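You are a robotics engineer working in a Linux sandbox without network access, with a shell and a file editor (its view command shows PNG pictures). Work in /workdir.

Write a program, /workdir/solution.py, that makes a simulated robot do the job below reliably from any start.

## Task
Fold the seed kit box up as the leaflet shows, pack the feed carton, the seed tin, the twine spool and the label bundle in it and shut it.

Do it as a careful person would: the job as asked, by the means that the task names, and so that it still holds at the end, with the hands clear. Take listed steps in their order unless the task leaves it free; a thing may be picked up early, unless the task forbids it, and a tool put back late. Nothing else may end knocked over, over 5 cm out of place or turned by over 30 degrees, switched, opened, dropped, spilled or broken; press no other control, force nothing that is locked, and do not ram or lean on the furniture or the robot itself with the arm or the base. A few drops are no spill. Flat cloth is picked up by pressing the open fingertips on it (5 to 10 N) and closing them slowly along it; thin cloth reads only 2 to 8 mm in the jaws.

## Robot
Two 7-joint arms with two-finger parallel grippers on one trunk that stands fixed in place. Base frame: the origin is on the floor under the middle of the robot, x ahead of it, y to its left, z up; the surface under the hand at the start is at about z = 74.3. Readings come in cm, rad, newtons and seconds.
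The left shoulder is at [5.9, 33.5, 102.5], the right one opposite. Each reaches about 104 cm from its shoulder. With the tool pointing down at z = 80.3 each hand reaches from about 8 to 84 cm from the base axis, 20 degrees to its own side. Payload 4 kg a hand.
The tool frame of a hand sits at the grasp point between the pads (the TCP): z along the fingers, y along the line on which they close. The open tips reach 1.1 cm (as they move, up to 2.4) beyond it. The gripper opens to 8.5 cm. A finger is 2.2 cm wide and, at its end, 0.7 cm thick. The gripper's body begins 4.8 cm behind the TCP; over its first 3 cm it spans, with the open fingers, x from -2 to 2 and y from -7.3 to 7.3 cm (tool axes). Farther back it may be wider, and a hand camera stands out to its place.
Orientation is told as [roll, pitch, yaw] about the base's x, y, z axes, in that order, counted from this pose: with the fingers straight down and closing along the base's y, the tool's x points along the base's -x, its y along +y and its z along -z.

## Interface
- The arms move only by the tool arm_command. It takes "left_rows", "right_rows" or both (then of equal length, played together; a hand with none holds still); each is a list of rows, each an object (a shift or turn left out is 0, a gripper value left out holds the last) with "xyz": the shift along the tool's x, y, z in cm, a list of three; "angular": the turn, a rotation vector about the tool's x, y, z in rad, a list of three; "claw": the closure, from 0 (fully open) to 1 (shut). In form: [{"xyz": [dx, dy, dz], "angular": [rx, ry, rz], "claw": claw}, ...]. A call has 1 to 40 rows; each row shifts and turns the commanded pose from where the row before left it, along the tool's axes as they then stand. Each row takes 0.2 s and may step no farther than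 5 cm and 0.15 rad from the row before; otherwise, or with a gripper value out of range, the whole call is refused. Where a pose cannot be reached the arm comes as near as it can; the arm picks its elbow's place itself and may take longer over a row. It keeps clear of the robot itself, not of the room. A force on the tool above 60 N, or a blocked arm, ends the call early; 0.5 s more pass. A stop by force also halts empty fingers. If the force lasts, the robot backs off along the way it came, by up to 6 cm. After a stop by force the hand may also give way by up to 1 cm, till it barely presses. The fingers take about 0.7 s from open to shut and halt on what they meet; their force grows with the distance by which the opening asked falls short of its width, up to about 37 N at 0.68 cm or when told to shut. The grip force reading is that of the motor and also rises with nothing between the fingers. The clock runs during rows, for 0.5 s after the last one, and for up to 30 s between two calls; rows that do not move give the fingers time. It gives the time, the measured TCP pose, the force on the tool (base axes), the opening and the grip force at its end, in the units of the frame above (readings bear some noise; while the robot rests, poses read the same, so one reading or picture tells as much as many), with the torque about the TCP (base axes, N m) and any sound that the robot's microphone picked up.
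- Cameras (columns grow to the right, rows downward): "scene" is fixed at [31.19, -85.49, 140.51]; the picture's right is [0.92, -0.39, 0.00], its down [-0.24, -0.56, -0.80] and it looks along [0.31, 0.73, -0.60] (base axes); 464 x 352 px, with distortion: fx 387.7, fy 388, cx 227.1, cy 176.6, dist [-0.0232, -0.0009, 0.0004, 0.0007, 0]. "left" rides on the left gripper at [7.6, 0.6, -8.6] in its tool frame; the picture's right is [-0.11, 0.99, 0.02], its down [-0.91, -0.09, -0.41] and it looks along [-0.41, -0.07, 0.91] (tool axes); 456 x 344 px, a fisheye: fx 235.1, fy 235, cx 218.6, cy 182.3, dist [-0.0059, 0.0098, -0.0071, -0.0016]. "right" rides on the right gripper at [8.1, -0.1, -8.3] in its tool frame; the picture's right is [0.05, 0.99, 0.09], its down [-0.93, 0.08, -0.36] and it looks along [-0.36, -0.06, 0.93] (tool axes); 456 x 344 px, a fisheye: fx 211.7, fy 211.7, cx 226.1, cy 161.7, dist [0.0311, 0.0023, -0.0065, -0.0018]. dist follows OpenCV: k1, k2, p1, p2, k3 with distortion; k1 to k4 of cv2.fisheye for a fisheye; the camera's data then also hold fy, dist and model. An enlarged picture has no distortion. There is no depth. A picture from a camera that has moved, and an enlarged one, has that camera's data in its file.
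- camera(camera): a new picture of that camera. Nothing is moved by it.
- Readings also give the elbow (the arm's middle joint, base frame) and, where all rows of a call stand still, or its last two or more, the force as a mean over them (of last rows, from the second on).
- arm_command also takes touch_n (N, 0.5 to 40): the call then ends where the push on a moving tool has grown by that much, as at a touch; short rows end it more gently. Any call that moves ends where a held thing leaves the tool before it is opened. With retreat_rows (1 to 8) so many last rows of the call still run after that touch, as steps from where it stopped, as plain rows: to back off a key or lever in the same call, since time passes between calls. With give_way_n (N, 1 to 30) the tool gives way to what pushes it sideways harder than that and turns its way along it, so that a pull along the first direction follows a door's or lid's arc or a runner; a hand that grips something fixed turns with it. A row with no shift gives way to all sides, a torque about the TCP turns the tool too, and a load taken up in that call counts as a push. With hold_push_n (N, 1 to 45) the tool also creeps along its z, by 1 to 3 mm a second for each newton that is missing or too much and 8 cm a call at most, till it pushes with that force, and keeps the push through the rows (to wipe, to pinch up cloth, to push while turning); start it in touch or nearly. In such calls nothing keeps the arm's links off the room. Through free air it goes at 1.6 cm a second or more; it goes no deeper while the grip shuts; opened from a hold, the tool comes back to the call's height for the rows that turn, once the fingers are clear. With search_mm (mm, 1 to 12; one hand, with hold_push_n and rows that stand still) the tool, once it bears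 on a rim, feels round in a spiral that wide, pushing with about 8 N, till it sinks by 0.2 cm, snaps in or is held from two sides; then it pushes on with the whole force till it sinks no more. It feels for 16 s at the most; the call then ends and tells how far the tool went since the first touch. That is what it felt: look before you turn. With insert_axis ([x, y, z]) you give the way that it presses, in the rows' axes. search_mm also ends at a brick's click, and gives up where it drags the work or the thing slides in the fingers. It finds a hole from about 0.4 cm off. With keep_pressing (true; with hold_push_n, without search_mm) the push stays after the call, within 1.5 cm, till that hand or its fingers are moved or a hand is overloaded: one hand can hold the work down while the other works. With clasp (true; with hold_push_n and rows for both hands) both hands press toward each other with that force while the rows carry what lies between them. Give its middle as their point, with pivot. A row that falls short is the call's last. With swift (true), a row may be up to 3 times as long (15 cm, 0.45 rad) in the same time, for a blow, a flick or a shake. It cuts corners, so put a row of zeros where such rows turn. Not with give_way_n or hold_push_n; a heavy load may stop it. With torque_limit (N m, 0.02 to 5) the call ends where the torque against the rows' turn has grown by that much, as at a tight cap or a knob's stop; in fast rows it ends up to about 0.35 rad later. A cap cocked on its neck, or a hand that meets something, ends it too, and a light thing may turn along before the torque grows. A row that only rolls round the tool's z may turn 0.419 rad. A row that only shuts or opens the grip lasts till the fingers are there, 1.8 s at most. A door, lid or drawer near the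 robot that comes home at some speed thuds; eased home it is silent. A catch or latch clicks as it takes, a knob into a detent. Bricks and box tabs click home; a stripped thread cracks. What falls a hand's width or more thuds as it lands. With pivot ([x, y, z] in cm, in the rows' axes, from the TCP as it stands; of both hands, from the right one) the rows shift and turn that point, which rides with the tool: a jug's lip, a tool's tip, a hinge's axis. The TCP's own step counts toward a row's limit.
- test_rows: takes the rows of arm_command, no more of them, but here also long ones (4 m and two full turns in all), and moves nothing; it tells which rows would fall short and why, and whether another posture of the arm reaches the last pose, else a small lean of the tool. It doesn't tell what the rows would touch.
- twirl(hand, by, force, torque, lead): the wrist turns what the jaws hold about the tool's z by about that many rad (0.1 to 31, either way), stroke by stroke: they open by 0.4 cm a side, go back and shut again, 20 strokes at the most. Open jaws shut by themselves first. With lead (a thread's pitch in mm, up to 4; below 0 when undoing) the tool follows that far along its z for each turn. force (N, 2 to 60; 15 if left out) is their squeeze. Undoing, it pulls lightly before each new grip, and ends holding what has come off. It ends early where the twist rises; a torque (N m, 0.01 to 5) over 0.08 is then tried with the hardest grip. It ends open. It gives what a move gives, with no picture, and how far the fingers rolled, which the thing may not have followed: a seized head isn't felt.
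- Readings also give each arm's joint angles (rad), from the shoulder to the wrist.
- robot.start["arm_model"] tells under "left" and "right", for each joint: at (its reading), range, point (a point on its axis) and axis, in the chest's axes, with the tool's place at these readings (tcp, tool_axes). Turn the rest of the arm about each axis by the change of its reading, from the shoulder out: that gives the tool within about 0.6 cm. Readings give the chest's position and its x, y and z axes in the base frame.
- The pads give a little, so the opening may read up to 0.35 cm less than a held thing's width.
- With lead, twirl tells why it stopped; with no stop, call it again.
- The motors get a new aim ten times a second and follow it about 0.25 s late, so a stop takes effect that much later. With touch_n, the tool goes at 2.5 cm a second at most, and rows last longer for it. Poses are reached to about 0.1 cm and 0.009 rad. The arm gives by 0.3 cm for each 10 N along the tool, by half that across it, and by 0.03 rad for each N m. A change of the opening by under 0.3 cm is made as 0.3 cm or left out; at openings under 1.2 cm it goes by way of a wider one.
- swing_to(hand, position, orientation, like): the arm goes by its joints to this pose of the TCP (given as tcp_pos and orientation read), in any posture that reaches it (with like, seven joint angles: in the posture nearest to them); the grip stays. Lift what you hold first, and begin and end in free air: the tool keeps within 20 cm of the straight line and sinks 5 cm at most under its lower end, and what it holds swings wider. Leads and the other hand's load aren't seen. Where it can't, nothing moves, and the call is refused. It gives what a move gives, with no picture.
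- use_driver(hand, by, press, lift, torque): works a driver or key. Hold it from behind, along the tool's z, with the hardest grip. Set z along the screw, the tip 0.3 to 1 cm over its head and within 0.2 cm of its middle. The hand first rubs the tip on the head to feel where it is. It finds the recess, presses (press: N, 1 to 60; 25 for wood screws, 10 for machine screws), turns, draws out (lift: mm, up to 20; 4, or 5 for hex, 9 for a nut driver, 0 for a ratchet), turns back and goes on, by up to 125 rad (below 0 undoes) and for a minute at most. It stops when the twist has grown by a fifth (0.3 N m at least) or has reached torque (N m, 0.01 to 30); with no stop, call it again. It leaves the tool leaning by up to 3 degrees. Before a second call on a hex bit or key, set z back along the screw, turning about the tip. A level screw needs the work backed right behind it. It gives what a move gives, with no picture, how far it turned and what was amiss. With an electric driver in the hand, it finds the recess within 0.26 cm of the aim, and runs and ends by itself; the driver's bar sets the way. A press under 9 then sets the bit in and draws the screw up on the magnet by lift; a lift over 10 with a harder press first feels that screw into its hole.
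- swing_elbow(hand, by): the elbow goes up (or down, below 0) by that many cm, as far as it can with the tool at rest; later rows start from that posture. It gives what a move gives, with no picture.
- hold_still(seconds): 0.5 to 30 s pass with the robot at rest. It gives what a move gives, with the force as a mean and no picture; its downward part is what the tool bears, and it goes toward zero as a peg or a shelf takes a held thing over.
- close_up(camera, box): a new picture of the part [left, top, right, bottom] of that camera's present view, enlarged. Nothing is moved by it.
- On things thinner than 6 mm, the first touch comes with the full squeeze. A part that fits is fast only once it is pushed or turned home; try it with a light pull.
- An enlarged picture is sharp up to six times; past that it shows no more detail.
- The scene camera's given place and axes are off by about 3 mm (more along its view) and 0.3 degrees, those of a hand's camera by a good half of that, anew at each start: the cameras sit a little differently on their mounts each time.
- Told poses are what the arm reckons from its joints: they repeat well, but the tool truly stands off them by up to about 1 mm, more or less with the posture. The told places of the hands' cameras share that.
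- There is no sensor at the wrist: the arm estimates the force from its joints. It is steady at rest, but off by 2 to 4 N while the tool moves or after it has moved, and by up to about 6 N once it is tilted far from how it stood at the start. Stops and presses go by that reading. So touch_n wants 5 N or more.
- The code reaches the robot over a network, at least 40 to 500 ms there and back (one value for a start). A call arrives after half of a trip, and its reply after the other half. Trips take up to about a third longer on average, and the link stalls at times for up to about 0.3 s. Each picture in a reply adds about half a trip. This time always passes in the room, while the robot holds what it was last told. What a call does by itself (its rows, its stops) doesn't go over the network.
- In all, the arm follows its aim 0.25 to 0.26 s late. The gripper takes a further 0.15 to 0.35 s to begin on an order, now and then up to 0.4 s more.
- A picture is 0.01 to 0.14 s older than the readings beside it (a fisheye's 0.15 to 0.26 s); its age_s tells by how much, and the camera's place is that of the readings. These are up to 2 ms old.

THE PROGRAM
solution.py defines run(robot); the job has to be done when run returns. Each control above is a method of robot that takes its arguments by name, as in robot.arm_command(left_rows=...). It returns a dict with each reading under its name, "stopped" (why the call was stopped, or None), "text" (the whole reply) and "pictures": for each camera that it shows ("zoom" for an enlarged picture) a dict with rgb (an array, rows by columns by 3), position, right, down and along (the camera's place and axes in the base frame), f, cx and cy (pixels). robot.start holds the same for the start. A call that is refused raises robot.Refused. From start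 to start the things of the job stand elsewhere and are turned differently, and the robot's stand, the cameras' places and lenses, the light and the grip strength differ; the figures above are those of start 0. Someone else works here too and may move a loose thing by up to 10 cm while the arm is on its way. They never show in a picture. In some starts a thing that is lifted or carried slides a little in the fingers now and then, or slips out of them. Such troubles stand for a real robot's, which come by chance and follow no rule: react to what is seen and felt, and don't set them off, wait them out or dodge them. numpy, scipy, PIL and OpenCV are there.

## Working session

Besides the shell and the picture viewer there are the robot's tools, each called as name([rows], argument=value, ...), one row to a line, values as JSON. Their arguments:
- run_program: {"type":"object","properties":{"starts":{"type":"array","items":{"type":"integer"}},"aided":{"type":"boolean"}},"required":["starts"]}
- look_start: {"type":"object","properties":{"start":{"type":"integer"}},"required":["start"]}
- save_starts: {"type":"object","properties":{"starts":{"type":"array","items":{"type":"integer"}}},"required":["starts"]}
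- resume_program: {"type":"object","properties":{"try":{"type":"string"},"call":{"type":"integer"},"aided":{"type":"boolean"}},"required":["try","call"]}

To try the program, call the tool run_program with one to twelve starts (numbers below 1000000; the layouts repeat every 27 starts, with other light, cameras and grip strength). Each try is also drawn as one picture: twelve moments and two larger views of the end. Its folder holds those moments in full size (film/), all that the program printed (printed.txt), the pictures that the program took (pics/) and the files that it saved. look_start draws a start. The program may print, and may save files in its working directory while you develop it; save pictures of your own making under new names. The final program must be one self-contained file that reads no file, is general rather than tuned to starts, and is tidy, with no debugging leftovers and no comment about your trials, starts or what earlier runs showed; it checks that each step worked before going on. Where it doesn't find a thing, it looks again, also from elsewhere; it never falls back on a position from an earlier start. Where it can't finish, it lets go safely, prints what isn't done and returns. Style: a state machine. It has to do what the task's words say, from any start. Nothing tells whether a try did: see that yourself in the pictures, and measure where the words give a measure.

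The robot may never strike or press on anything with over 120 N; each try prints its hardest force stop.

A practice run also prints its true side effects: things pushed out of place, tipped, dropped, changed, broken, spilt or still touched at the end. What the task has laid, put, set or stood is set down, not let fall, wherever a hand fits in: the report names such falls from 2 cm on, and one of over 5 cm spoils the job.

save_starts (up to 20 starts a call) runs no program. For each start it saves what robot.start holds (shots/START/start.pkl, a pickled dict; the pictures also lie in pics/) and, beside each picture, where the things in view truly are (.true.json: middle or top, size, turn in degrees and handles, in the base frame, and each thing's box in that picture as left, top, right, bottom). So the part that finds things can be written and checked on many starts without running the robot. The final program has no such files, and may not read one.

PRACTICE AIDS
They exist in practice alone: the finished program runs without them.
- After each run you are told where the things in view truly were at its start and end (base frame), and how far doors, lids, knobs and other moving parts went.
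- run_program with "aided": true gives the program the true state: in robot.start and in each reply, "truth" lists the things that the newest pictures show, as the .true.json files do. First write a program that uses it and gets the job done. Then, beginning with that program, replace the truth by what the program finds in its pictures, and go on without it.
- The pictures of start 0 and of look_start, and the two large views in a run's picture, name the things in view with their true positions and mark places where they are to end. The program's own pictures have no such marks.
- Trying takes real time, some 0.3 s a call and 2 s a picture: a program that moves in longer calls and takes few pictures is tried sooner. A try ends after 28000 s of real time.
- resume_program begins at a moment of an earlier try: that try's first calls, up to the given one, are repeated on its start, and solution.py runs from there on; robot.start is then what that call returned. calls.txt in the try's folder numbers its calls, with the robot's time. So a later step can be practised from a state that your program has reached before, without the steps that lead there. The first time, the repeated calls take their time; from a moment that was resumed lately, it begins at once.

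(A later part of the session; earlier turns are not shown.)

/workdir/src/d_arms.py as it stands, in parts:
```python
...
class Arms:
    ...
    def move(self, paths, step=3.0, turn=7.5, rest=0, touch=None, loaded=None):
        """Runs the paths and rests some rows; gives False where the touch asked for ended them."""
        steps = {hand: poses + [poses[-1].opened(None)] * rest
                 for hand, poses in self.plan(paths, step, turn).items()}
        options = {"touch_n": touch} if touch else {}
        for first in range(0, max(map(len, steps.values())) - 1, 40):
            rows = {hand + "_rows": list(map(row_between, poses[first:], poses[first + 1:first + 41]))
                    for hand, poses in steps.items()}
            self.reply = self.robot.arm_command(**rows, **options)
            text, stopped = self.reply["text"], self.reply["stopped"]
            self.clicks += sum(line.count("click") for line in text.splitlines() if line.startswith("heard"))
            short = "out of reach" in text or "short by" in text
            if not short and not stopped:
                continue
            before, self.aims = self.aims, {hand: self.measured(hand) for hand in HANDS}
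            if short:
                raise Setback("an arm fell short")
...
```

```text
truly, at the start (base frame, cm): seed kit box middle [52.9, -1.0, 73.9], turned -159.0 degrees; feed carton middle [61.7, -39.9, 74.8], turned -141.0 degrees; seed kit box inside top [52.9, -1.2, 74.0], turned -159.0 degrees; seed tin middle [59.7, 31.7, 74.7], turned -40.0 degrees; twine spool middle [70.4, 22.2, 74.7], turned -143.0 degrees; label bundle middle [54.3, -52.1, 74.5], turned -135.0 degrees; seed kit box right lid wing middle [50.0, -25.1, 73.9], turned to 0.0 degrees (shut 90.0, open 0.0); seed kit box right back ear middle [45.2, -15.4, 73.9], turned to 0.0 degrees (shut 90.0, open 0.0); seed kit box lid middle [60.4, -20.7, 73.9], turned to 0.0 degrees (shut 90.0, open 0.0); seed kit box wall top middle [47.9, 11.9, 73.9], turned to -0.0 degrees (shut 90.0, open 0.0); seed kit box front wall middle [49.0, 9.1, 73.9], turned to -0.0 degrees (shut 90.0, open 0.0); seed kit box inner wall middle [46.9, 14.6, 73.9], turned to -0.0 degrees (shut 90.0, open 0.0); seed kit box lid flap middle [63.9, -29.9, 73.9], turned to 0.0 degrees (shut 90.0, open 0.0); seed kit box back wall middle [56.7, -11.1, 73.9], turned to -0.0 degrees (shut 90.0, open 0.0); seed kit box right front ear middle [37.5, 4.6, 73.9], turned to -0.0 degrees (shut 90.0, open 0.0); seed kit box right side middle [41.4, -5.4, 73.9], turned to 0.0 degrees (shut 90.0, open 0.0)
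truly, at the end (base frame, cm): seed kit box inside top [51.3, 3.3, 74.0], turned -180.0 degrees; seed kit box wall top middle [51.3, 11.4, 79.2], turned to 85.3 degrees (shut 90.0, open 0.0); seed kit box lid middle [51.3, 2.8, 79.2], turned to 92.3 degrees (shut 90.0, open 0.0); seed kit box lid flap middle [51.3, 10.5, 77.0], turned to 87.4 degrees (shut 90.0, open 0.0); seed kit box inner wall middle [51.3, 11.0, 76.6], turned to 93.9 degrees (shut 90.0, open 0.0); seed kit box front wall middle [51.3, 11.7, 76.6], turned to 89.5 degrees (shut 90.0, open 0.0); seed kit box left front ear middle [58.0, 11.4, 76.6], turned to 89.6 degrees (shut 90.0, open 0.0); seed kit box right lid wing middle [42.1, 3.1, 77.2], turned to 89.8 degrees (shut 90.0, open 0.0); seed kit box left lid wing middle [60.5, 3.2, 77.2], turned to 89.8 degrees (shut 90.0, open 0.0); seed kit box right side middle [41.6, 3.5, 76.6], turned to 89.3 degrees (shut 90.0, open 0.0); seed kit box left side middle [61.0, 3.5, 76.6], turned to 89.3 degrees (shut 90.0, open 0.0); seed kit box back wall middle [51.3, -4.8, 76.6], turned to 87.6 degrees (shut 90.0, open 0.0); leaflet middle [86.9, -16.0, 87.0], turned -106.0 degrees
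truly, parts that move: seed kit box right lid wing turns from 90 (shut) to 0 (open) degrees: 0 at the start, -0.3 to 151.1 on the way, 89.8 at the end; seed kit box right back ear turns from 90 (shut) to 0 (open) degrees: 0 at the start, -0.3 to 151.9 on the way, 89.5 at the end; seed kit box lid turns from 90 (shut) to 0 (open) degrees: 0 at the start, -1.7 to 92.3 on the way, 92.3 at the end; seed kit box wall top turns from 90 (shut) to 0 (open) degrees: -0 at the start, -0 to 97.7 on the way, 85.3 at the end; seed kit box front wall turns from 90 (shut) to 0 (open) degrees: -0 at the start, -0 to 90.6 on the way, 89.5 at the end; seed kit box inner wall turns from 90 (shut) to 0 (open) degrees: -0 at the start, -0 to 108.9 on the way, 93.9 at the end; seed kit box lid flap turns from 90 (shut) to 0 (open) degrees: 0 at the start, -26.8 to 101.1 on the way, 87.4 at the end; seed kit box back wall turns from 90 (shut) to 0 (open) degrees: -0 at the start, -2.4 to 90.5 on the way, 87.6 at the end
Trying to pack the things: the fingers have missed the label bundle.
The box is folded, packed and shut.

start 1355: the program ran to its end; ended at 873 s after 333 calls; force stops 0; side effects: none; picture: runs/065_start1355/film.png
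truly, at the start (base frame, cm): seed kit box middle [41.1, 0.3, 74.9], turned 166.0 degrees; feed carton middle [62.7, -40.6, 75.9], turned 142.0 degrees; seed kit box inside top [41.0, 0.2, 75.1], turned 166.0 degrees; seed tin middle [67.9, 22.8, 75.8], turned 131.0 degrees; twine spool middle [44.6, 38.9, 75.8], turned 125.0 degrees; label bundle middle [44.1, -34.9, 75.6], turned 47.0 degrees; seed kit box left lid wing middle [46.9, -23.2, 74.9], turned to 0.0 degrees (shut 90.0, open 0.0); seed kit box wall top middle [44.4, 13.7, 74.9], turned to -0.0 degrees (shut 90.0, open 0.0); seed kit box inner wall middle [45.1, 16.6, 74.9], turned to -0.0 degrees (shut 90.0, open 0.0); seed kit box front wall middle [43.7, 10.8, 74.9], turned to -0.0 degrees (shut 90.0, open 0.0); seed kit box left back ear middle [50.5, -13.1, 74.9], turned to 0.0 degrees (shut 90.0, open 0.0); seed kit box lid flap middle [33.7, -29.7, 74.9], turned to 0.0 degrees (shut 90.0, open 0.0); seed kit box right front ear middle [31.7, 13.7, 74.9], turned to -0.0 degrees (shut 90.0, open 0.0); seed kit box lid middle [36.0, -20.2, 74.9], turned to 0.0 degrees (shut 90.0, open 0.0); seed kit box left front ear middle [55.6, 7.8, 74.9], turned to -0.0 degrees (shut 90.0, open 0.0); seed kit box right side middle [29.1, 3.3, 74.9], turned to 0.0 degrees (shut 90.0, open 0.0)
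truly, at the end (base frame, cm): seed kit box inside top [41.1, 3.3, 75.1], turned 180.0 degrees; seed kit box wall top middle [41.1, 11.3, 80.3], turned to 85.9 degrees (shut 90.0, open 0.0); seed kit box lid middle [41.1, 3.0, 80.3], turned to 89.6 degrees (shut 90.0, open 0.0); seed kit box lid flap middle [41.1, 10.6, 78.2], turned to 90.6 degrees (shut 90.0, open 0.0); seed kit box inner wall middle [41.1, 11.0, 77.7], turned to 93.3 degrees (shut 90.0, open 0.0); seed kit box front wall middle [41.1, 11.7, 77.6], turned to 89.5 degrees (shut 90.0, open 0.0); seed kit box left front ear middle [47.9, 11.3, 77.6], turned to 89.6 degrees (shut 90.0, open 0.0); seed kit box right lid wing middle [31.9, 3.4, 78.3], turned to 88.8 degrees (shut 90.0, open 0.0); seed kit box left lid wing middle [50.3, 3.3, 78.3], turned to 89.0 degrees (shut 90.0, open 0.0); seed kit box right side middle [31.4, 3.5, 77.6], turned to 89.2 degrees (shut 90.0, open 0.0); seed kit box left side middle [50.8, 3.4, 77.6], turned to 89.2 degrees (shut 90.0, open 0.0); seed kit box back wall middle [41.1, -4.7, 77.6], turned to 90.0 degrees (shut 90.0, open 0.0)
truly, parts that move: seed kit box left lid wing turns from 90 (shut) to 0 (open) degrees: 0 at the start, 0 to 149.8 on the way, 89 at the end; seed kit box wall top turns from 90 (shut) to 0 (open) degrees: -0 at the start, -0 to 97.8 on the way, 85.9 at the end; seed kit box inner wall turns from 90 (shut) to 0 (open) degrees: -0 at the start, -0 to 108.6 on the way, 93.3 at the end; seed kit box front wall turns from 90 (shut) to 0 (open) degrees: -0 at the start, -0 to 90.5 on the way, 89.5 at the end; seed kit box left back ear turns from 90 (shut) to 0 (open) degrees: 0 at the start, -11.8 to 151.7 on the way, 89.6 at the end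; seed kit box lid flap turns from 90 (shut) to 0 (open) degrees: 0 at the start, -24.7 to 107.6 on the way, 90.6 at the end; seed kit box right front ear turns from 90 (shut) to 0 (open) degrees: -0 at the start, -1 to 140.7 on the way, 89.6 at the end; seed kit box lid turns from 90 (shut) to 0 (open) degrees: 0 at the start, -2.4 to 89.6 on the way, 89.6 at the end
The box is folded, packed and shut.

start 1626: the program ran to its end; ended at 987 s after 382 calls; force stops 0; side effects: none; picture: runs/065_start1626/film.png
truly, at the start (base frame, cm): seed kit box middle [52.1, -2.1, 74.6], turned -169.0 degrees; feed carton middle [53.5, -50.4, 75.4], turned -178.0 degrees; seed kit box inside top [52.1, -2.2, 74.8], turned -169.0 degrees; seed tin middle [58.5, 21.1, 75.5], turned 11.0 degrees; twine spool middle [41.5, 28.2, 75.5], turned -4.0 degrees; label bundle middle [39.7, -46.5, 75.3], turned 116.0 degrees; seed kit box right lid wing middle [45.4, -25.3, 74.6], turned to 0.0 degrees (shut 90.0, open 0.0); seed kit box wall top middle [49.4, 11.5, 74.6], turned to -0.0 degrees (shut 90.0, open 0.0); seed kit box front wall middle [50.0, 8.6, 74.6], turned to -0.0 degrees (shut 90.0, open 0.0); seed kit box inner wall middle [48.8, 14.4, 74.6], turned to -0.0 degrees (shut 90.0, open 0.0); seed kit box lid middle [56.3, -22.8, 74.6], turned to 0.0 degrees (shut 90.0, open 0.0); seed kit box left front ear middle [62.0, 10.9, 74.6], turned to -0.0 degrees (shut 90.0, open 0.0); seed kit box lid flap middle [58.3, -32.4, 74.6], turned to 0.0 degrees (shut 90.0, open 0.0); seed kit box right back ear middle [42.2, -15.0, 74.6], turned to 0.0 degrees (shut 90.0, open 0.0); seed kit box back wall middle [54.3, -12.7, 74.6], turned to -0.0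 degrees (shut 90.0, open 0.0); seed kit box left side middle [64.2, 0.4, 74.6], turned to 0.0 degrees (shut 90.0, open 0.0)
truly, at the end (base frame, cm): seed kit box inside top [43.8, 3.3, 74.8], turned -180.0 degrees; seed kit box wall top middle [43.7, 11.3, 79.9], turned to 86.0 degrees (shut 90.0, open 0.0); seed kit box lid middle [43.8, 2.8, 80.0], turned to 90.9 degrees (shut 90.0, open 0.0); seed kit box lid flap middle [43.7, 10.5, 77.8], turned to 89.0 degrees (shut 90.0, open 0.0); seed kit box inner wall middle [43.7, 10.9, 77.4], turned to 93.2 degrees (shut 90.0, open 0.0); seed kit box front wall middle [43.7, 11.6, 77.3], turned to 89.5 degrees (shut 90.0, open 0.0); seed kit box left front ear middle [50.5, 11.3, 77.3], turned to 89.6 degrees (shut 90.0, open 0.0); seed kit box right lid wing middle [34.6, 3.1, 77.9], turned to 89.6 degrees (shut 90.0, open 0.0); seed kit box left lid wing middle [53.0, 3.2, 77.9], turned to 89.3 degrees (shut 90.0, open 0.0); seed kit box right side middle [34.1, 3.4, 77.3], turned to 89.2 degrees (shut 90.0, open 0.0); seed kit box left side middle [53.5, 3.5, 77.3], turned to 89.2 degrees (shut 90.0, open 0.0); seed kit box back wall middle [43.8, -4.8, 77.3], turned to 88.7 degrees (shut 90.0, open 0.0); leaflet middle [82.2, -7.9, 87.7], turned -95.0 degrees
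truly, parts that move: seed kit box right lid wing turns from 90 (shut) to 0 (open) degrees: 0 at the start, 0 to 150.7 on the way, 89.6 at the end; seed kit box wall top turns from 90 (shut) to 0 (open) degrees: -0 at the start, -0 to 98 on the way, 86 at the end; seed kit box front wall turns from 90 (shut) to 0 (open) degrees: -0 at the start, -0 to 90.5 on the way, 89.5 at the end; seed kit box inner wall turns from 90 (shut) to 0 (open) degrees: -0 at the start, -0 to 109.4 on the way, 93.2 at the end; seed kit box lid turns from 90 (shut) to 0 (open) degrees: 0 at the start, -1.3 to 90.9 on the way, 90.9 at the end; seed kit box left front ear turns from 90 (shut) to 0 (open) degrees: -0 at the start, -20.4 to 140.1 on the way, 89.6 at the end; seed kit box lid flap turns from 90 (shut) to 0 (open) degrees: 0 at the start, -25.5 to 105.6 on the way, 89 at the end; seed kit box right back ear turns from 90 (shut) to 0 (open) degrees: 0 at the start, 0 to 152.9 on the way, 89.6 at the end
Trying to draw the blank to the table's edge: the blank has not come along.
Trying to fold the far side up: the fingers do not hold the card.
The box is folded, packed and shut.

start 1897: the program ran to its end; ended at 894 s after 284 calls; force stops 0; side effects: none; picture: runs/065_start1897/film.png
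truly, at the start (base frame, cm): seed kit box middle [51.8, -6.9, 73.6], turned 20.0 degrees; feed carton middle [70.8, -41.9, 74.5], turned -141.0 degrees; seed kit box inside top [51.7, -6.7, 73.8], turned 20.0 degrees; seed tin middle [41.6, -32.0, 74.5], turned 163.0 degrees; twine spool middle [49.4, 34.9, 74.5], turned 5.0 degrees; label bundle middle [66.7, 26.6, 74.3], turned -37.0 degrees; seed kit box left front ear middle [43.9, -21.2, 73.6], turned to -0.0 degrees (shut 90.0, open 0.0); seed kit box wall top middle [56.5, -19.9, 73.6], turned to -0.0 degrees (shut 90.0, open 0.0); seed kit box front wall middle [55.5, -17.1, 73.6], turned to -0.0 degrees (shut 90.0, open 0.0); seed kit box inner wall middle [57.5, -22.6, 73.6], turned to -0.0 degrees (shut 90.0, open 0.0); seed kit box right lid wing middle [55.0, 17.1, 73.6], turned to 0.0 degrees (shut 90.0, open 0.0); seed kit box left side middle [40.2, -11.1, 73.6], turned to 0.0 degrees (shut 90.0, open 0.0); seed kit box lid middle [44.6, 12.9, 73.6], turned to -0.0 degrees (shut 90.0, open 0.0); seed kit box right back ear middle [59.7, 7.4, 73.6], turned to 0.0 degrees (shut 90.0, open 0.0); seed kit box back wall middle [48.1, 3.3, 73.6], turned to -0.0 degrees (shut 90.0, open 0.0); seed kit box lid flap middle [41.2, 22.2, 73.6], turned to 0.0 degrees (shut 90.0, open 0.0)
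truly, at the end (base frame, cm): seed kit box middle [53.2, -4.5, 73.6], turned 2.0 degrees; feed carton middle [70.8, -41.9, 74.5], turned -141.0 degrees; seed kit box inside top [53.2, -4.3, 73.8], turned 2.0 degrees; seed tin middle [41.6, -32.0, 74.5], turned 163.0 degrees; twine spool middle [49.3, 36.4, 74.5], turned 5.0 degrees; label bundle middle [69.7, 29.3, 74.3], turned -37.0 degrees; seed kit box inner wall middle [53.5, -17.9, 78.6], turned to 21.2 degrees (shut 90.0, open 0.0); seed kit box left front ear middle [46.1, -12.8, 76.8], turned to 83.3 degrees (shut 90.0, open 0.0); seed kit box left lid wing middle [41.3, 16.7, 73.7], turned to 1.2 degrees (shut 90.0, open 0.0); seed kit box wall top middle [53.5, -17.8, 75.7], turned to 48.3 degrees (shut 90.0, open 0.0); seed kit box lid flap middle [52.3, 26.5, 73.6], turned to 0.6 degrees (shut 90.0, open 0.0); seed kit box lid middle [52.6, 16.6, 73.6], turned to 0.0 degrees (shut 90.0, open 0.0); seed kit box front wall middle [53.5, -15.2, 74.5], turned to 19.3 degrees (shut 90.0, open 0.0); seed kit box left side middle [43.0, -4.8, 76.2], turned to 79.6 degrees (shut 90.0, open 0.0); seed kit box left back ear middle [45.7, 3.2, 76.8], turned to 89.3 degrees (shut 90.0, open 0.0); seed kit box right front ear middle [60.4, -12.5, 76.5], turned to 83.0 degrees (shut 90.0, open 0.0)
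truly, parts that move: seed kit box left front ear turns from 90 (shut) to 0 (open) degrees: -0 at the start, -1 to 140.9 on the way, 83.3 at the end; seed kit box wall top turns from 90 (shut) to 0 (open) degrees: -0 at the start, -0 to 97.8 on the way, 48.3 at the end; seed kit box front wall turns from 90 (shut) to 0 (open) degrees: -0 at the start, -0 to 90.6 on the way, 19.3 at the end; seed kit box inner wall turns from 90 (shut) to 0 (open) degrees: -0 at the start, -0 to 46.8 on the way, 21.2 at the end; seed kit box right lid wing turns from 90 (shut) to 0 (open) degrees: 0 at the start, 0 to 0.8 on the way, 0.7 at the end; seed kit box left side turns from 90 (shut) to 0 (open) degrees: 0 at the start, -5.2 to 134.3 on the way, 79.6 at the end; seed kit box lid turns from 90 (shut) to 0 (open) degrees: -0 at the start, -0.3 to 6.1 on the way, 0 at the end; seed kit box right back ear turns from 90 (shut) to 0 (open) degrees: 0 at the start, -19.2 to 152 on the way, 89.2 at the end
Trying to roll the front wall over the ears: the fingers do not hold the card.
Trying to roll the front wall over the ears: the fingers do not hold the card.
Trying to roll the front wall over the ears: the fingers do not hold the card.
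Trying to roll the front wall over the ears: the fingers do not hold the card.
Trying to roll the front wall over the ears: the fingers do not hold the card.
Not done: roll the front wall over the ears; press the tabs into their slots; fold the back wall up; fold the lid's wings; fold the lid's flap; pack the things; shut the lid
Not packed: feed carton, seed tin, twine spool, label bundle

start 2169: the program ran to its end; ended at 840 s after 322 calls; force stops 0; side effects: none; picture: runs/065_start2169/film.png
truly, at the start (base frame, cm): seed kit box middle [58.1, -5.0, 73.5], turned 178.0 degrees; feed carton middle [69.4, 33.7, 74.4], turned -6.0 degrees; seed kit box inside top [58.1, -5.2, 73.6], turned 178.0 degrees; seed tin middle [57.1, -56.3, 74.3], turned 136.0 degrees; twine spool middle [77.1, 20.3, 74.3], turned -133.0 degrees; label bundle middle [74.9, -44.2, 74.2], turned 136.0 degrees; seed kit box right lid wing middle [46.1, -26.0, 73.5], turned to 0.0 degrees (shut 90.0, open 0.0); seed kit box lid middle [57.3, -26.1, 73.5], turned to 0.0 degrees (shut 90.0, open 0.0); seed kit box right back ear middle [45.4, -15.3, 73.5], turned to 0.0 degrees (shut 90.0, open 0.0); seed kit box inner wall middle [58.7, 11.7, 73.5], turned to -0.0 degrees (shut 90.0, open 0.0); seed kit box wall top middle [58.6, 8.8, 73.5], turned to -0.0 degrees (shut 90.0, open 0.0); seed kit box lid flap middle [57.0, -36.0, 73.5], turned to 0.0 degrees (shut 90.0, open 0.0); seed kit box right front ear middle [46.2, 6.2, 73.5], turned to -0.0 degrees (shut 90.0, open 0.0); seed kit box back wall middle [57.7, -15.8, 73.5], turned to -0.0 degrees (shut 90.0, open 0.0); seed kit box front wall middle [58.5, 5.8, 73.5], turned to -0.0 degrees (shut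 90.0, open 0.0); seed kit box left lid wing middle [68.6, -26.9, 73.5], turned to 0.0 degrees (shut 90.0, open 0.0)
truly, at the end (base frame, cm): seed kit box inside top [55.0, 3.3, 73.6], turned 180.0 degrees; seed kit box wall top middle [55.0, 11.3, 78.8], turned to 86.1 degrees (shut 90.0, open 0.0); seed kit box lid middle [55.0, 2.8, 78.8], turned to 92.2 degrees (shut 90.0, open 0.0); seed kit box lid flap middle [55.0, 10.5, 76.5], turned to 87.6 degrees (shut 90.0, open 0.0); seed kit box inner wall middle [55.0, 10.9, 76.2], turned to 93.1 degrees (shut 90.0, open 0.0); seed kit box front wall middle [55.0, 11.6, 76.2], turned to 89.5 degrees (shut 90.0, open 0.0); seed kit box left front ear middle [61.7, 11.3, 76.2], turned to 89.6 degrees (shut 90.0, open 0.0); seed kit box left lid wing middle [64.2, 3.1, 76.7], turned to 89.5 degrees (shut 90.0, open 0.0); seed kit box right lid wing middle [45.8, 3.1, 76.7], turned to 89.6 degrees (shut 90.0, open 0.0); seed kit box left side middle [64.7, 3.4, 76.2], turned to 89.3 degrees (shut 90.0, open 0.0); seed kit box right side middle [45.3, 3.4, 76.2], turned to 89.3 degrees (shut 90.0, open 0.0); seed kit box back wall middle [55.0, -4.8, 76.2], turned to 88.0 degrees (shut 90.0, open 0.0)
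truly, parts that move: seed kit box right lid wing turns from 90 (shut) to 0 (open) degrees: 0 at the start, 0 to 150.6 on the way, 89.6 at the end; seed kit box lid turns from 90 (shut) to 0 (open) degrees: 0 at the start, -1.5 to 92.2 on the way, 92.2 at the end; seed kit box right back ear turns from 90 (shut) to 0 (open) degrees: 0 at the start, -0.5 to 152.2 on the way, 89.5 at the end; seed kit box inner wall turns from 90 (shut) to 0 (open) degrees: -0 at the start, -0 to 109.3 on the way, 93.1 at the end; seed kit box wall top turns from 90 (shut) to 0 (open) degrees: -0 at the start, -0 to 98.2 on the way, 86.1 at the end; seed kit box lid flap turns from 90 (shut) to 0 (open) degrees: 0 at the start, -25.3 to 102.1 on the way, 87.6 at the end; seed kit box right front ear turns from 90 (shut) to 0 (open) degrees: -0 at the start, -0.3 to 139.9 on the way, 89.6 at the end; seed kit box back wall turns from 90 (shut) to 0 (open) degrees: -0 at the start, -1.9 to 90.5 on the way, 88 at the end
The box is folded, packed and shut.

start 2442: the program ran to its end; ended at 1112 s after 373 calls; force stops 0; side effects: none; picture: runs/065_start2442/film.png
truly, at the start (base frame, cm): seed kit box middle [65.5, 4.5, 75.0], turned 165.0 degrees; feed carton middle [67.0, -35.1, 75.9], turned 129.0 degrees; seed kit box inside top [65.5, 4.4, 75.2], turned 165.0 degrees; seed tin middle [54.4, -35.4, 75.8], turned -40.0 degrees; twine spool middle [59.0, 31.4, 75.9], turned 104.0 degrees; label bundle middle [80.5, 28.4, 75.7], turned 45.0 degrees; seed kit box right front ear middle [56.4, 18.1, 75.0], turned to -0.0 degrees (shut 90.0, open 0.0); seed kit box lid flap middle [57.5, -25.4, 75.0], turned to 0.0 degrees (shut 90.0, open 0.0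); seed kit box right lid wing middle [49.1, -13.3, 75.0], turned to 0.0 degrees (shut 90.0, open 0.0); seed kit box right side middle [53.6, 7.7, 75.0], turned to 0.0 degrees (shut 90.0, open 0.0); seed kit box lid middle [60.1, -15.9, 75.0], turned to 0.0 degrees (shut 90.0, open 0.0); seed kit box wall top middle [69.1, 17.9, 75.0], turned to -0.0 degrees (shut 90.0, open 0.0); seed kit box front wall middle [68.3, 15.0, 75.0], turned to -0.0 degrees (shut 90.0, open 0.0); seed kit box inner wall middle [69.9, 20.7, 75.0], turned to -0.0 degrees (shut 90.0, open 0.0); seed kit box right back ear middle [50.9, -2.7, 75.0], turned to 0.0 degrees (shut 90.0, open 0.0); seed kit box left lid wing middle [70.8, -19.1, 75.0], turned to 0.0 degrees (shut 90.0, open 0.0)
truly, at the end (base frame, cm): seed kit box inside top [55.4, 3.3, 75.2], turned -179.0 degrees; seed kit box wall top middle [55.3, 11.3, 80.3], turned to 86.2 degrees (shut 90.0, open 0.0); seed kit box lid middle [55.4, 2.8, 80.4], turned to 91.0 degrees (shut 90.0, open 0.0); seed kit box inner wall middle [55.4, 10.9, 77.8], turned to 93.0 degrees (shut 90.0, open 0.0); seed kit box front wall middle [55.3, 11.6, 77.7], turned to 89.5 degrees (shut 90.0, open 0.0); seed kit box right lid wing middle [46.2, 3.0, 78.3], turned to 89.1 degrees (shut 90.0, open 0.0); seed kit box left lid wing middle [64.7, 3.3, 78.3], turned to 89.4 degrees (shut 90.0, open 0.0); seed kit box right side middle [45.7, 3.3, 77.7], turned to 89.2 degrees (shut 90.0, open 0.0); seed kit box left side middle [65.1, 3.5, 77.7], turned to 89.2 degrees (shut 90.0, open 0.0); seed kit box back wall middle [55.5, -4.8, 77.7], turned to 88.5 degrees (shut 90.0, open 0.0); leaflet middle [92.3, -15.1, 88.1], turned -85.0 degrees
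truly, parts that move: seed kit box right front ear turns from 90 (shut) to 0 (open) degrees: -0 at the start, -1.4 to 140.6 on the way, 89.6 at the end; seed kit box lid flap turns from 90 (shut) to 0 (open) degrees: 0 at the start, -27.8 to 102.3 on the way, 88.8 at the end; seed kit box right lid wing turns from 90 (shut) to 0 (open) degrees: 0 at the start, -1.9 to 149.7 on the way, 89.1 at the end; seed kit box right side turns from 90 (shut) to 0 (open) degrees: 0 at the start, -9 to 134.2 on the way, 89.2 at the end; seed kit box lid turns from 90 (shut) to 0 (open) degrees: 0 at the start, -4.2 to 91 on the way, 91 at the end; seed kit box wall top turns from 90 (shut) to 0 (open) degrees: -0 at the start, -0 to 98 on the way, 86.2 at the end; seed kit box front wall turns from 90 (shut) to 0 (open) degrees: -0 at the start, -0.1 to 90.6 on the way, 89.5 at the end; seed kit box inner wall turns from 90 (shut) to 0 (open) degrees: -0 at the start, -0 to 108.3 on the way, 93 at the end
Trying to draw the blank to the table's edge: the blank has not come along.
The box is folded, packed and shut.

start 2713: the program ran to its end; ended at 932 s after 332 calls; force stops 0; side effects: none; picture: runs/065_start2713/film.png
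truly, at the start (base frame, cm): seed kit box middle [54.6, -5.1, 75.0], turned 148.0 degrees; feed carton middle [49.8, 19.5, 75.9], turned -133.0 degrees; seed kit box inside top [54.5, -5.3, 75.2], turned 148.0 degrees; seed tin middle [69.0, 30.1, 75.8], turned -47.0 degrees; twine spool middle [57.7, -40.8, 75.9], turned -77.0 degrees; label bundle middle [61.3, -54.4, 75.7], turned -123.0 degrees; seed kit box lid middle [43.2, -23.0, 75.0], turned to 0.0 degrees (shut 90.0, open 0.0); seed kit box left lid wing middle [52.6, -29.3, 75.0], turned to 0.0 degrees (shut 90.0, open 0.0); seed kit box back wall middle [48.8, -14.3, 75.0], turned to -0.0 degrees (shut 90.0, open 0.0); seed kit box left back ear middle [59.2, -20.8, 75.0], turned to 0.0 degrees (shut 90.0, open 0.0); seed kit box lid flap middle [38.0, -31.3, 75.0], turned to 0.0 degrees (shut 90.0, open 0.0); seed kit box right front ear middle [49.9, 10.6, 75.0], turned to -0.0 degrees (shut 90.0, open 0.0); seed kit box right lid wing middle [33.6, -17.2, 75.0], turned to 0.0 degrees (shut 90.0, open 0.0); seed kit box right side middle [44.1, 1.5, 75.0], turned to 0.0 degrees (shut 90.0, open 0.0); seed kit box right back ear middle [38.4, -7.6, 75.0], turned to 0.0 degrees (shut 90.0, open 0.0); seed kit box left side middle [65.0, -11.7, 75.0], turned to 0.0 degrees (shut 90.0, open 0.0)
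truly, at the end (base frame, cm): seed kit box inside top [48.4, 3.3, 75.2], turned 180.0 degrees; seed kit box wall top middle [48.4, 11.3, 80.4], turned to 85.7 degrees (shut 90.0, open 0.0); seed kit box lid middle [48.4, 2.8, 80.4], turned to 91.4 degrees (shut 90.0, open 0.0); seed kit box lid flap middle [48.4, 10.5, 78.2], turned to 88.4 degrees (shut 90.0, open 0.0); seed kit box inner wall middle [48.4, 10.9, 77.8], turned to 93.5 degrees (shut 90.0, open 0.0); seed kit box front wall middle [48.4, 11.6, 77.7], turned to 89.5 degrees (shut 90.0, open 0.0); seed kit box right lid wing middle [39.2, 3.1, 78.3], turned to 89.5 degrees (shut 90.0, open 0.0); seed kit box left lid wing middle [57.6, 3.1, 78.3], turned to 89.4 degrees (shut 90.0, open 0.0); seed kit box right side middle [38.7, 3.4, 77.7], turned to 89.2 degrees (shut 90.0, open 0.0); seed kit box left side middle [58.1, 3.4, 77.7], turned to 89.2 degrees (shut 90.0, open 0.0); seed kit box back wall middle [48.4, -4.8, 77.7], turned to 88.1 degrees (shut 90.0, open 0.0)
truly, parts that move: seed kit box lid turns from 90 (shut) to 0 (open) degrees: 0 at the start, -1.1 to 91.4 on the way, 91.4 at the end; seed kit box left lid wing turns from 90 (shut) to 0 (open) degrees: 0 at the start, -0.2 to 150.3 on the way, 89.4 at the end; seed kit box back wall turns from 90 (shut) to 0 (open) degrees: -0 at the start, -2.4 to 90.5 on the way, 88.1 at the end; seed kit box left back ear turns from 90 (shut) to 0 (open) degrees: 0 at the start, -18.6 to 151.7 on the way, 89.5 at the end; seed kit box lid flap turns from 90 (shut) to 0 (open) degrees: 0 at the start, -26.4 to 104.4 on the way, 88.4 at the end; seed kit box right front ear turns from 90 (shut) to 0 (open) degrees: -0 at the start, -0.6 to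 140.3 on the way, 89.6 at the end; seed kit box right lid wing turns from 90 (shut) to 0 (open) degrees: 0 at the start, -1.2 to 150.5 on the way, 89.5 at the end; seed kit box right side turns from 90 (shut) to 0 (open) degrees: 0 at the start, -5.8 to 134.2 on the way, 89.2 at the end
The box is folded, packed and shut.

start 2987: the program ran to its end; ended at 1414 s after 635 calls; force stops 0; side effects: none; picture: runs/065_start2987/film.png
truly, at the start (base frame, cm): seed kit box middle [60.4, 3.7, 74.1], turned 163.0 degrees; feed carton middle [70.6, 27.3, 75.0], turned 174.0 degrees; seed kit box inside top [60.4, 3.5, 74.3], turned 163.0 degrees; seed tin middle [48.3, 33.0, 75.0], turned 90.0 degrees; twine spool middle [72.2, -20.5, 74.9], turned 4.0 degrees; label bundle middle [47.0, -36.2, 74.8], turned 128.0 degrees; seed kit box lid middle [54.2, -16.5, 74.1], turned to 0.0 degrees (shut 90.0, open 0.0); seed kit box lid flap middle [51.3, -25.9, 74.1], turned to 0.0 degrees (shut 90.0, open 0.0); seed kit box right lid wing middle [43.4, -13.5, 74.1], turned to 0.0 degrees (shut 90.0, open 0.0); seed kit box right front ear middle [51.8, 17.6, 74.1], turned to -0.0 degrees (shut 90.0, open 0.0); seed kit box left lid wing middle [64.9, -20.1, 74.1], turned to 0.0 degrees (shut 90.0, open 0.0); seed kit box back wall middle [57.2, -6.7, 74.1], turned to -0.0 degrees (shut 90.0, open 0.0); seed kit box inner wall middle [65.3, 19.7, 74.1], turned to -0.0 degrees (shut 90.0, open 0.0); seed kit box wall top middle [64.5, 16.9, 74.1], turned to -0.0 degrees (shut 90.0, open 0.0); seed kit box right back ear middle [45.5, -3.0, 74.1], turned to 0.0 degrees (shut 90.0, open 0.0); seed kit box front wall middle [63.6, 14.0, 74.1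], turned to -0.0 degrees (shut 90.0, open 0.0)
truly, at the end (base frame, cm): seed kit box middle [52.4, 3.0, 74.1], turned 180.0 degrees; feed carton middle [52.4, 4.5, 75.3], turned 89.0 degrees; seed kit box inside top [52.4, 2.8, 74.3], turned 180.0 degrees; seed tin middle [46.7, 3.1, 75.3], turned 90.0 degrees; twine spool middle [58.2, 3.2, 75.2], turned 4.0 degrees; label bundle middle [40.2, -39.4, 74.8], turned 139.0 degrees; seed kit box lid flap middle [52.3, -21.8, 88.3], turned to 57.9 degrees (shut 90.0, open 0.0); seed kit box right lid wing middle [43.2, -14.8, 83.5], turned to 89.6 degrees (shut 90.0, open 0.0); seed kit box lid middle [52.4, -15.7, 81.7], turned to -0.8 degrees (shut 90.0, open 0.0); seed kit box wall top middle [52.5, 10.8, 79.4], turned to 86.1 degrees (shut 90.0, open 0.0); seed kit box right front ear middle [45.7, 10.8, 76.8], turned to 89.6 degrees (shut 90.0, open 0.0); seed kit box left lid wing middle [61.6, -14.8, 83.5], turned to 89.0 degrees (shut 90.0, open 0.0); seed kit box front wall middle [52.5, 11.2, 76.8], turned to 89.5 degrees (shut 90.0, open 0.0); seed kit box inner wall middle [52.5, 10.4, 76.8], turned to 93.1 degrees (shut 90.0, open 0.0); seed kit box right back ear middle [45.7, -4.8, 76.8], turned to 90.3 degrees (shut 90.0, open 0.0); seed kit box right side middle [42.7, 3.0, 76.8], turned to 89.1 degrees (shut 90.0, open 0.0)
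truly, parts that move: seed kit box lid turns from 90 (shut) to 0 (open) degrees: 0 at the start, -1.7 to 11.9 on the way, -0.8 at the end; seed kit box lid flap turns from 90 (shut) to 0 (open) degrees: 0 at the start, -26.2 to 100.4 on the way, 57.9 at the end; seed kit box right lid wing turns from 90 (shut) to 0 (open) degrees: 0 at the start, -2.9 to 150.6 on the way, 89.6 at the end; seed kit box right front ear turns from 90 (shut) to 0 (open) degrees: -0 at the start, -1.2 to 140.5 on the way, 89.6 at the end; seed kit box left lid wing turns from 90 (shut) to 0 (open) degrees: 0 at the start, -2.8 to 149.7 on the way, 89 at the end; seed kit box back wall turns from 90 (shut) to 0 (open) degrees: -0 at the start, -2.4 to 39 on the way, 36.2 at the end; seed kit box inner wall turns from 90 (shut) to 0 (open) degrees: -0 at the start, -0 to 108.4 on the way, 93.1 at the end; seed kit box wall top turns from 90 (shut) to 0 (open) degrees: -0 at the start, -0 to 98 on the way, 86.1 at the end
Trying to put the things out of the blank's way: the fingers have missed the label bundle.
Trying to put the things out of the blank's way: the label bundle is not where it was seen.
Trying to draw the blank to the table's edge: the blank has not come along.
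Trying to pack the things: the label bundle is not where it was seen.
Trying to pack the things: the label bundle is not where it was seen.
Trying to pack the things: the label bundle is not where it was seen.
Trying to pack the things: the label bundle is nowhere to be seen.
Trying to pack the things: the label bundle is not where it was seen.
Not done: pack the things; shut the lid
Not packed: label bundle

start 3259: the program ran to its end; ended at 932 s after 355 calls; force stops 0; side effects: none; picture: runs/065_start3259/film.png
truly, at the start (base frame, cm): seed kit box middle [44.9, 9.8, 74.3], turned -158.0 degrees; feed carton middle [71.5, -19.7, 75.2], turned -141.0 degrees; seed kit box inside top [44.9, 9.6, 74.4], turned -158.0 degrees; seed tin middle [50.9, 39.5, 75.1], turned 141.0 degrees; twine spool middle [68.6, 36.3, 75.1], turned -26.0 degrees; label bundle middle [48.1, -35.1, 75.0], turned -97.0 degrees; seed kit box left front ear middle [52.3, 24.4, 74.3], turned to -0.0 degrees (shut 90.0, open 0.0); seed kit box right lid wing middle [42.5, -14.3, 74.3], turned to 0.0 degrees (shut 90.0, open 0.0); seed kit box lid middle [52.8, -9.8, 74.3], turned to 0.0 degrees (shut 90.0, open 0.0); seed kit box right back ear middle [37.5, -4.8, 74.3], turned to 0.0 degrees (shut 90.0, open 0.0); seed kit box inner wall middle [38.6, 25.3, 74.3], turned to -0.0 degrees (shut 90.0, open 0.0); red coleus nursery pot middle [58.5, 58.0, 80.2], turned 102.0 degrees; seed kit box wall top middle [39.7, 22.6, 74.3], turned to -0.0 degrees (shut 90.0, open 0.0); seed kit box back wall middle [48.9, -0.3, 74.3], turned to -0.0 degrees (shut 90.0, open 0.0); seed kit box lid flap middle [56.4, -18.9, 74.3], turned to 0.0 degrees (shut 90.0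, open 0.0); seed kit box front wall middle [40.8, 19.8, 74.3], turned to -0.0 degrees (shut 90.0, open 0.0)
truly, at the end (base frame, cm): seed kit box inside top [43.0, 3.3, 74.4], turned 180.0 degrees; seed kit box wall top middle [43.0, 11.4, 79.6], turned to 86.1 degrees (shut 90.0, open 0.0); seed kit box lid middle [43.0, 3.0, 79.6], turned to 90.4 degrees (shut 90.0, open 0.0); seed kit box lid flap middle [43.0, 10.6, 77.3], turned to 89.6 degrees (shut 90.0, open 0.0); seed kit box inner wall middle [43.0, 11.0, 77.0], turned to 93.1 degrees (shut 90.0, open 0.0); seed kit box front wall middle [43.0, 11.7, 76.9], turned to 89.5 degrees (shut 90.0, open 0.0); seed kit box right lid wing middle [33.8, 3.3, 77.5], turned to 89.7 degrees (shut 90.0, open 0.0); seed kit box left lid wing middle [52.2, 3.3, 77.5], turned to 89.4 degrees (shut 90.0, open 0.0); seed kit box right side middle [33.3, 3.5, 76.9], turned to 89.2 degrees (shut 90.0, open 0.0); seed kit box left side middle [52.7, 3.5, 76.9], turned to 89.2 degrees (shut 90.0, open 0.0); seed kit box back wall middle [43.0, -4.7, 76.9], turned to 89.6 degrees (shut 90.0, open 0.0)
truly, parts that move: seed kit box left front ear turns from 90 (shut) to 0 (open) degrees: -0 at the start, -20.7 to 140.6 on the way, 89.6 at the end; seed kit box right lid wing turns from 90 (shut) to 0 (open) degrees: 0 at the start, -0.1 to 150.8 on the way, 89.7 at the end; seed kit box lid turns from 90 (shut) to 0 (open) degrees: 0 at the start, -1.1 to 90.4 on the way, 90.4 at the end; seed kit box right back ear turns from 90 (shut) to 0 (open) degrees: 0 at the start, -0.2 to 152.9 on the way, 89.7 at the end; seed kit box inner wall turns from 90 (shut) to 0 (open) degrees: -0 at the start, -0 to 108.7 on the way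, 93.1 at the end; seed kit box wall top turns from 90 (shut) to 0 (open) degrees: -0 at the start, -0 to 97.7 on the way, 86.1 at the end; seed kit box back wall turns from 90 (shut) to 0 (open) degrees: -0 at the start, -2.4 to 90.5 on the way, 89.6 at the end; seed kit box lid flap turns from 90 (shut) to 0 (open) degrees: 0 at the start, -27 to 107.6 on the way, 89.6 at the end
Trying to fold the far side up: the fingers do not hold the card.
The box is folded, packed and shut.
```

```bash
cd /workdir
for r in 1897 2987; do ls runs/065_start$r/pics/*.png | xargs -n1 basename | sed 's/.png//;s/_left/l/;s/_right/r/' | head -75 | tr '\n' ' '; echo; done; sed -n 165,215p runs/065_start1897/calls.txt | sed 's/arm_command/a/' | tr '\n' ';'; ls runs/065_start1897/film; cat src/e_poses.py
```

```text
000l 000r 000_scene 001l 002r 008l 009r 012l 013r 019l 020r 023l 025l 037l 040l 052l 053r 071l 072r 094l 095r 122l 123r 150l 151r 176l 177r 209l 210r 241l 242r 272l 274r 304l 305r 
000l 000r 000_scene 001l 002r 008l 009r 012l 013r 019l 020r 023l 025l 037r 040r 052r 054r 072l 073r 079r 082l 083r 086l 087r 089r 093l 094r 096l 097r 099r 103l 104r 107l 108r 110r 123l 124r 130l 131r 133l 134r 137l 138r 153l 154r 169l 170r 185l 186r 206l 207r 233l 234r 259l 260r 284l 285r 312l 313r 322l 323r 340l 341r 369l 370r 390l 391r 396l 398l 408l 411l 412r 417l 419l 429l 
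165 494.0 s a;166 497.5 s a;167 503.0 s swing_to;168 506.7 s swing_to;169 511.8 s a;170 512.2 s camera;171 512.8 s camera;172 516.5 s a;173 517.7 s swing_elbow;174 518.9 s swing_elbow;175 521.8 s swing_to;176 524.8 s swing_to;177 529.5 s a;178 532.2 s a;179 534.5 s a;180 536.2 s a;181 538.2 s a;182 547.1 s a;183 551.8 s a;184 554.3 s a;185 555.8 s a;186 563.9 s a;187 567.5 s a;188 573.2 s a;189 576.9 s a;190 579.0 s a;191 581.7 s a;192 585.2 s a;193 587.4 s a;194 590.1 s a;195 593.6 s a;196 598.9 s swing_to;197 602.6 s swing_to;198 607.7 s a;199 608.1 s camera;200 608.8 s camera;201 612.5 s a;202 613.7 s swing_elbow;203 614.9 s swing_elbow;204 617.8 s swing_to;205 620.8 s swing_to;206 625.3 s a;207 628.0 s a;208 630.7 s a;209 632.4 s a;210 634.3 s a;211 643.2 s a;212 647.9 s a;213 650.5 s a;214 652.0 s a;215 660.1 s a;00_0s.png
01_31s.png
02_73s.png
03_103s.png
04_136s.png
05_208s.png
06_270s.png
07_383s.png
08_478s.png
09_599s.png
10_838s.png
11_894s.png
# ---------------------------------------------------------------------------- poses in the box frame

FAR, NEAR = -1, 1
ON_FRONT_WALL = Pose((7.82, 0, 2.6), tool(180))
REAR_CREASE, FRONT_CREASE = -BASE_U * U, (BASE_U + HALF) * U


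def resting(u, v, z, axes):
    """Shut fingertips with their lowest corner at the level z."""
    return Pose((u, v, z + corner_drop(axes)), axes, 0)


def by_edge(point, axes, way):
    """Shut fingertips with their narrow edge that faces this way at the point."""
    return Pose(point - 1.05 * axes[:, 0] * np.sign(axes[:, 0] @ way), axes, 0)


def by_finger(point, axes, gap, way):
    """Open jaws with the tip of the finger that lies this way at the point."""
    return Pose(point - gap / 2 * axes[:, 1] * np.sign(axes[:, 1] @ way), axes, gap).backed(-shortening(gap))


def facing(wrist, jaws, camera):
    """The tool's axes from the way to the wrist, the jaws' line and roughly the camera's side."""
    x = np.cross(wrist, jaws)
    x *= np.sign(x @ camera) / np.linalg.norm(x)
    return np.column_stack([x, np.cross(x, wrist), -wrist])


def biting(edge, axes, gap, depth):
    """Slanted jaws astride a raised edge, which lies nearer to the lower finger."""
    lower = -axes[:, 1] * np.sign(axes[2, 1])
    inward = np.cross(lower, U) * np.sign(lower[1])
    return Pose(edge + depth * inward - 1.1 * lower, axes, gap)


def on_side(side, angle, u, lean, yaw, grip, lift=0.4):
    """Pinching a side wall that stands at this angle, grip cm from its crease."""
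    return Pose((u, side * (BASE_V + grip * cos(angle)), lift + grip * sin(angle)),
                tool(yaw, lean, side * (90 - angle)))


def on_ear(end, side, angle, grip):
    """Pinching an ear of a side that leans out a little; end is 1 at the front and -1 at the back."""
    crease = np.array([end * EAR_U, side * BASE_V, 0.2])
    pose = Pose(crease + (end * grip, 0, 2.7), tool(180 + 90 * end * side))
    return pose.turned(Z, -end * side * angle, crease).turned(U, -6 * side, crease)


def inner_wall_point(front, top, inner, along):
    """A point on the outer face of the inner wall while the three front creases have these angles."""
    total = front + top + inner
    return (BASE_U * U + HALF * Z + WALL * ray(front) + WALL_TOP * ray(front + top)
            + along * ray(total) + HALF * ray(total - 90))


def rolling_path():
    """How a fingertip raises the front wall and rolls the inner wall over the ears."""
    path = [by_edge((u, 0, z), tool(270, 28), -U) for u, z in ((16.2, 4.6), (14.2, 6.7), (12.4, 8), (10.3, 8.9))]
    for *folds, along in ((86, 6, 6, 3.4), (91, 16, 12, 4.0), (91, 30, 12, 4.5)):
        outward = ray(sum(folds) - 90)
        path.append(Pose(inner_wall_point(*folds, along) + 1.05 * abs(sin(sum(folds) - 140)) * outward,
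                         tool(270, 40)))
    for folds in ((91, 48, 12), (86, 55, 12), (86, 70, 12), (86, 80, 16), (88, 82, 30), (89, 84, 45), (90, 84, 62)):
        pose = by_edge(inner_wall_point(*folds, 3.7), tool(270, np.interp(sum(folds), (150, 240), (40, 5))), U)
        path.append(pose.turned(U, np.interp(sum(folds), (150, 220), (0, 15)), pose.tip))
    return [pose.shifted(-3 * V) for pose in path]


def lid_point(back, lid, along):
    return REAR_CREASE + HALF * Z + WALL * ray(180 - back) + along * ray(180 - back - lid)


def on_lid(back, lid, along, lean, clear=0):
    """Shut fingertips against the outside of the lid, or this far clear of it."""
    axes, outward = tool(90, -lean), ray(270 - back - lid)
    return Pose(lid_point(back, lid, along) + (HALF + clear + 1.05 * abs(outward @ axes[:, 0])) * outward, axes, 0)


def on_wing(side, angle, back):
    """Pinching a wing from the lid's free end."""
    along, out = ray(180 - back), side * cos(angle) * V + sin(angle) * ray(90 - back)
    return Pose(lid_point(back, 0, 11.8) + side * WING_V * V + 3.4 * out,
                facing(cos(60) * out + sin(60) * along, np.cross(along, out), -side * out))


def on_flap(angle, back):
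    """Pinching the flap of the open lid."""
    out = ray(180 - back - angle)
    return Pose(lid_point(back, 0, LID) + 2 * V + 2.4 * out,
                facing(cos(24) * out + sin(24) * V, np.cross(V, out), -V))


def astride_flap(lid, flap, clear=0):
    """Half-open jaws over the lid's front corner, one fingertip against the flap."""
    point = lid_point(89, lid, LID) + 2.7 * ray(91 - lid - flap) + (HALF + clear) * ray(181 - lid - flap)
    return by_finger(point, tool(180, 25), 4.8, U)
```

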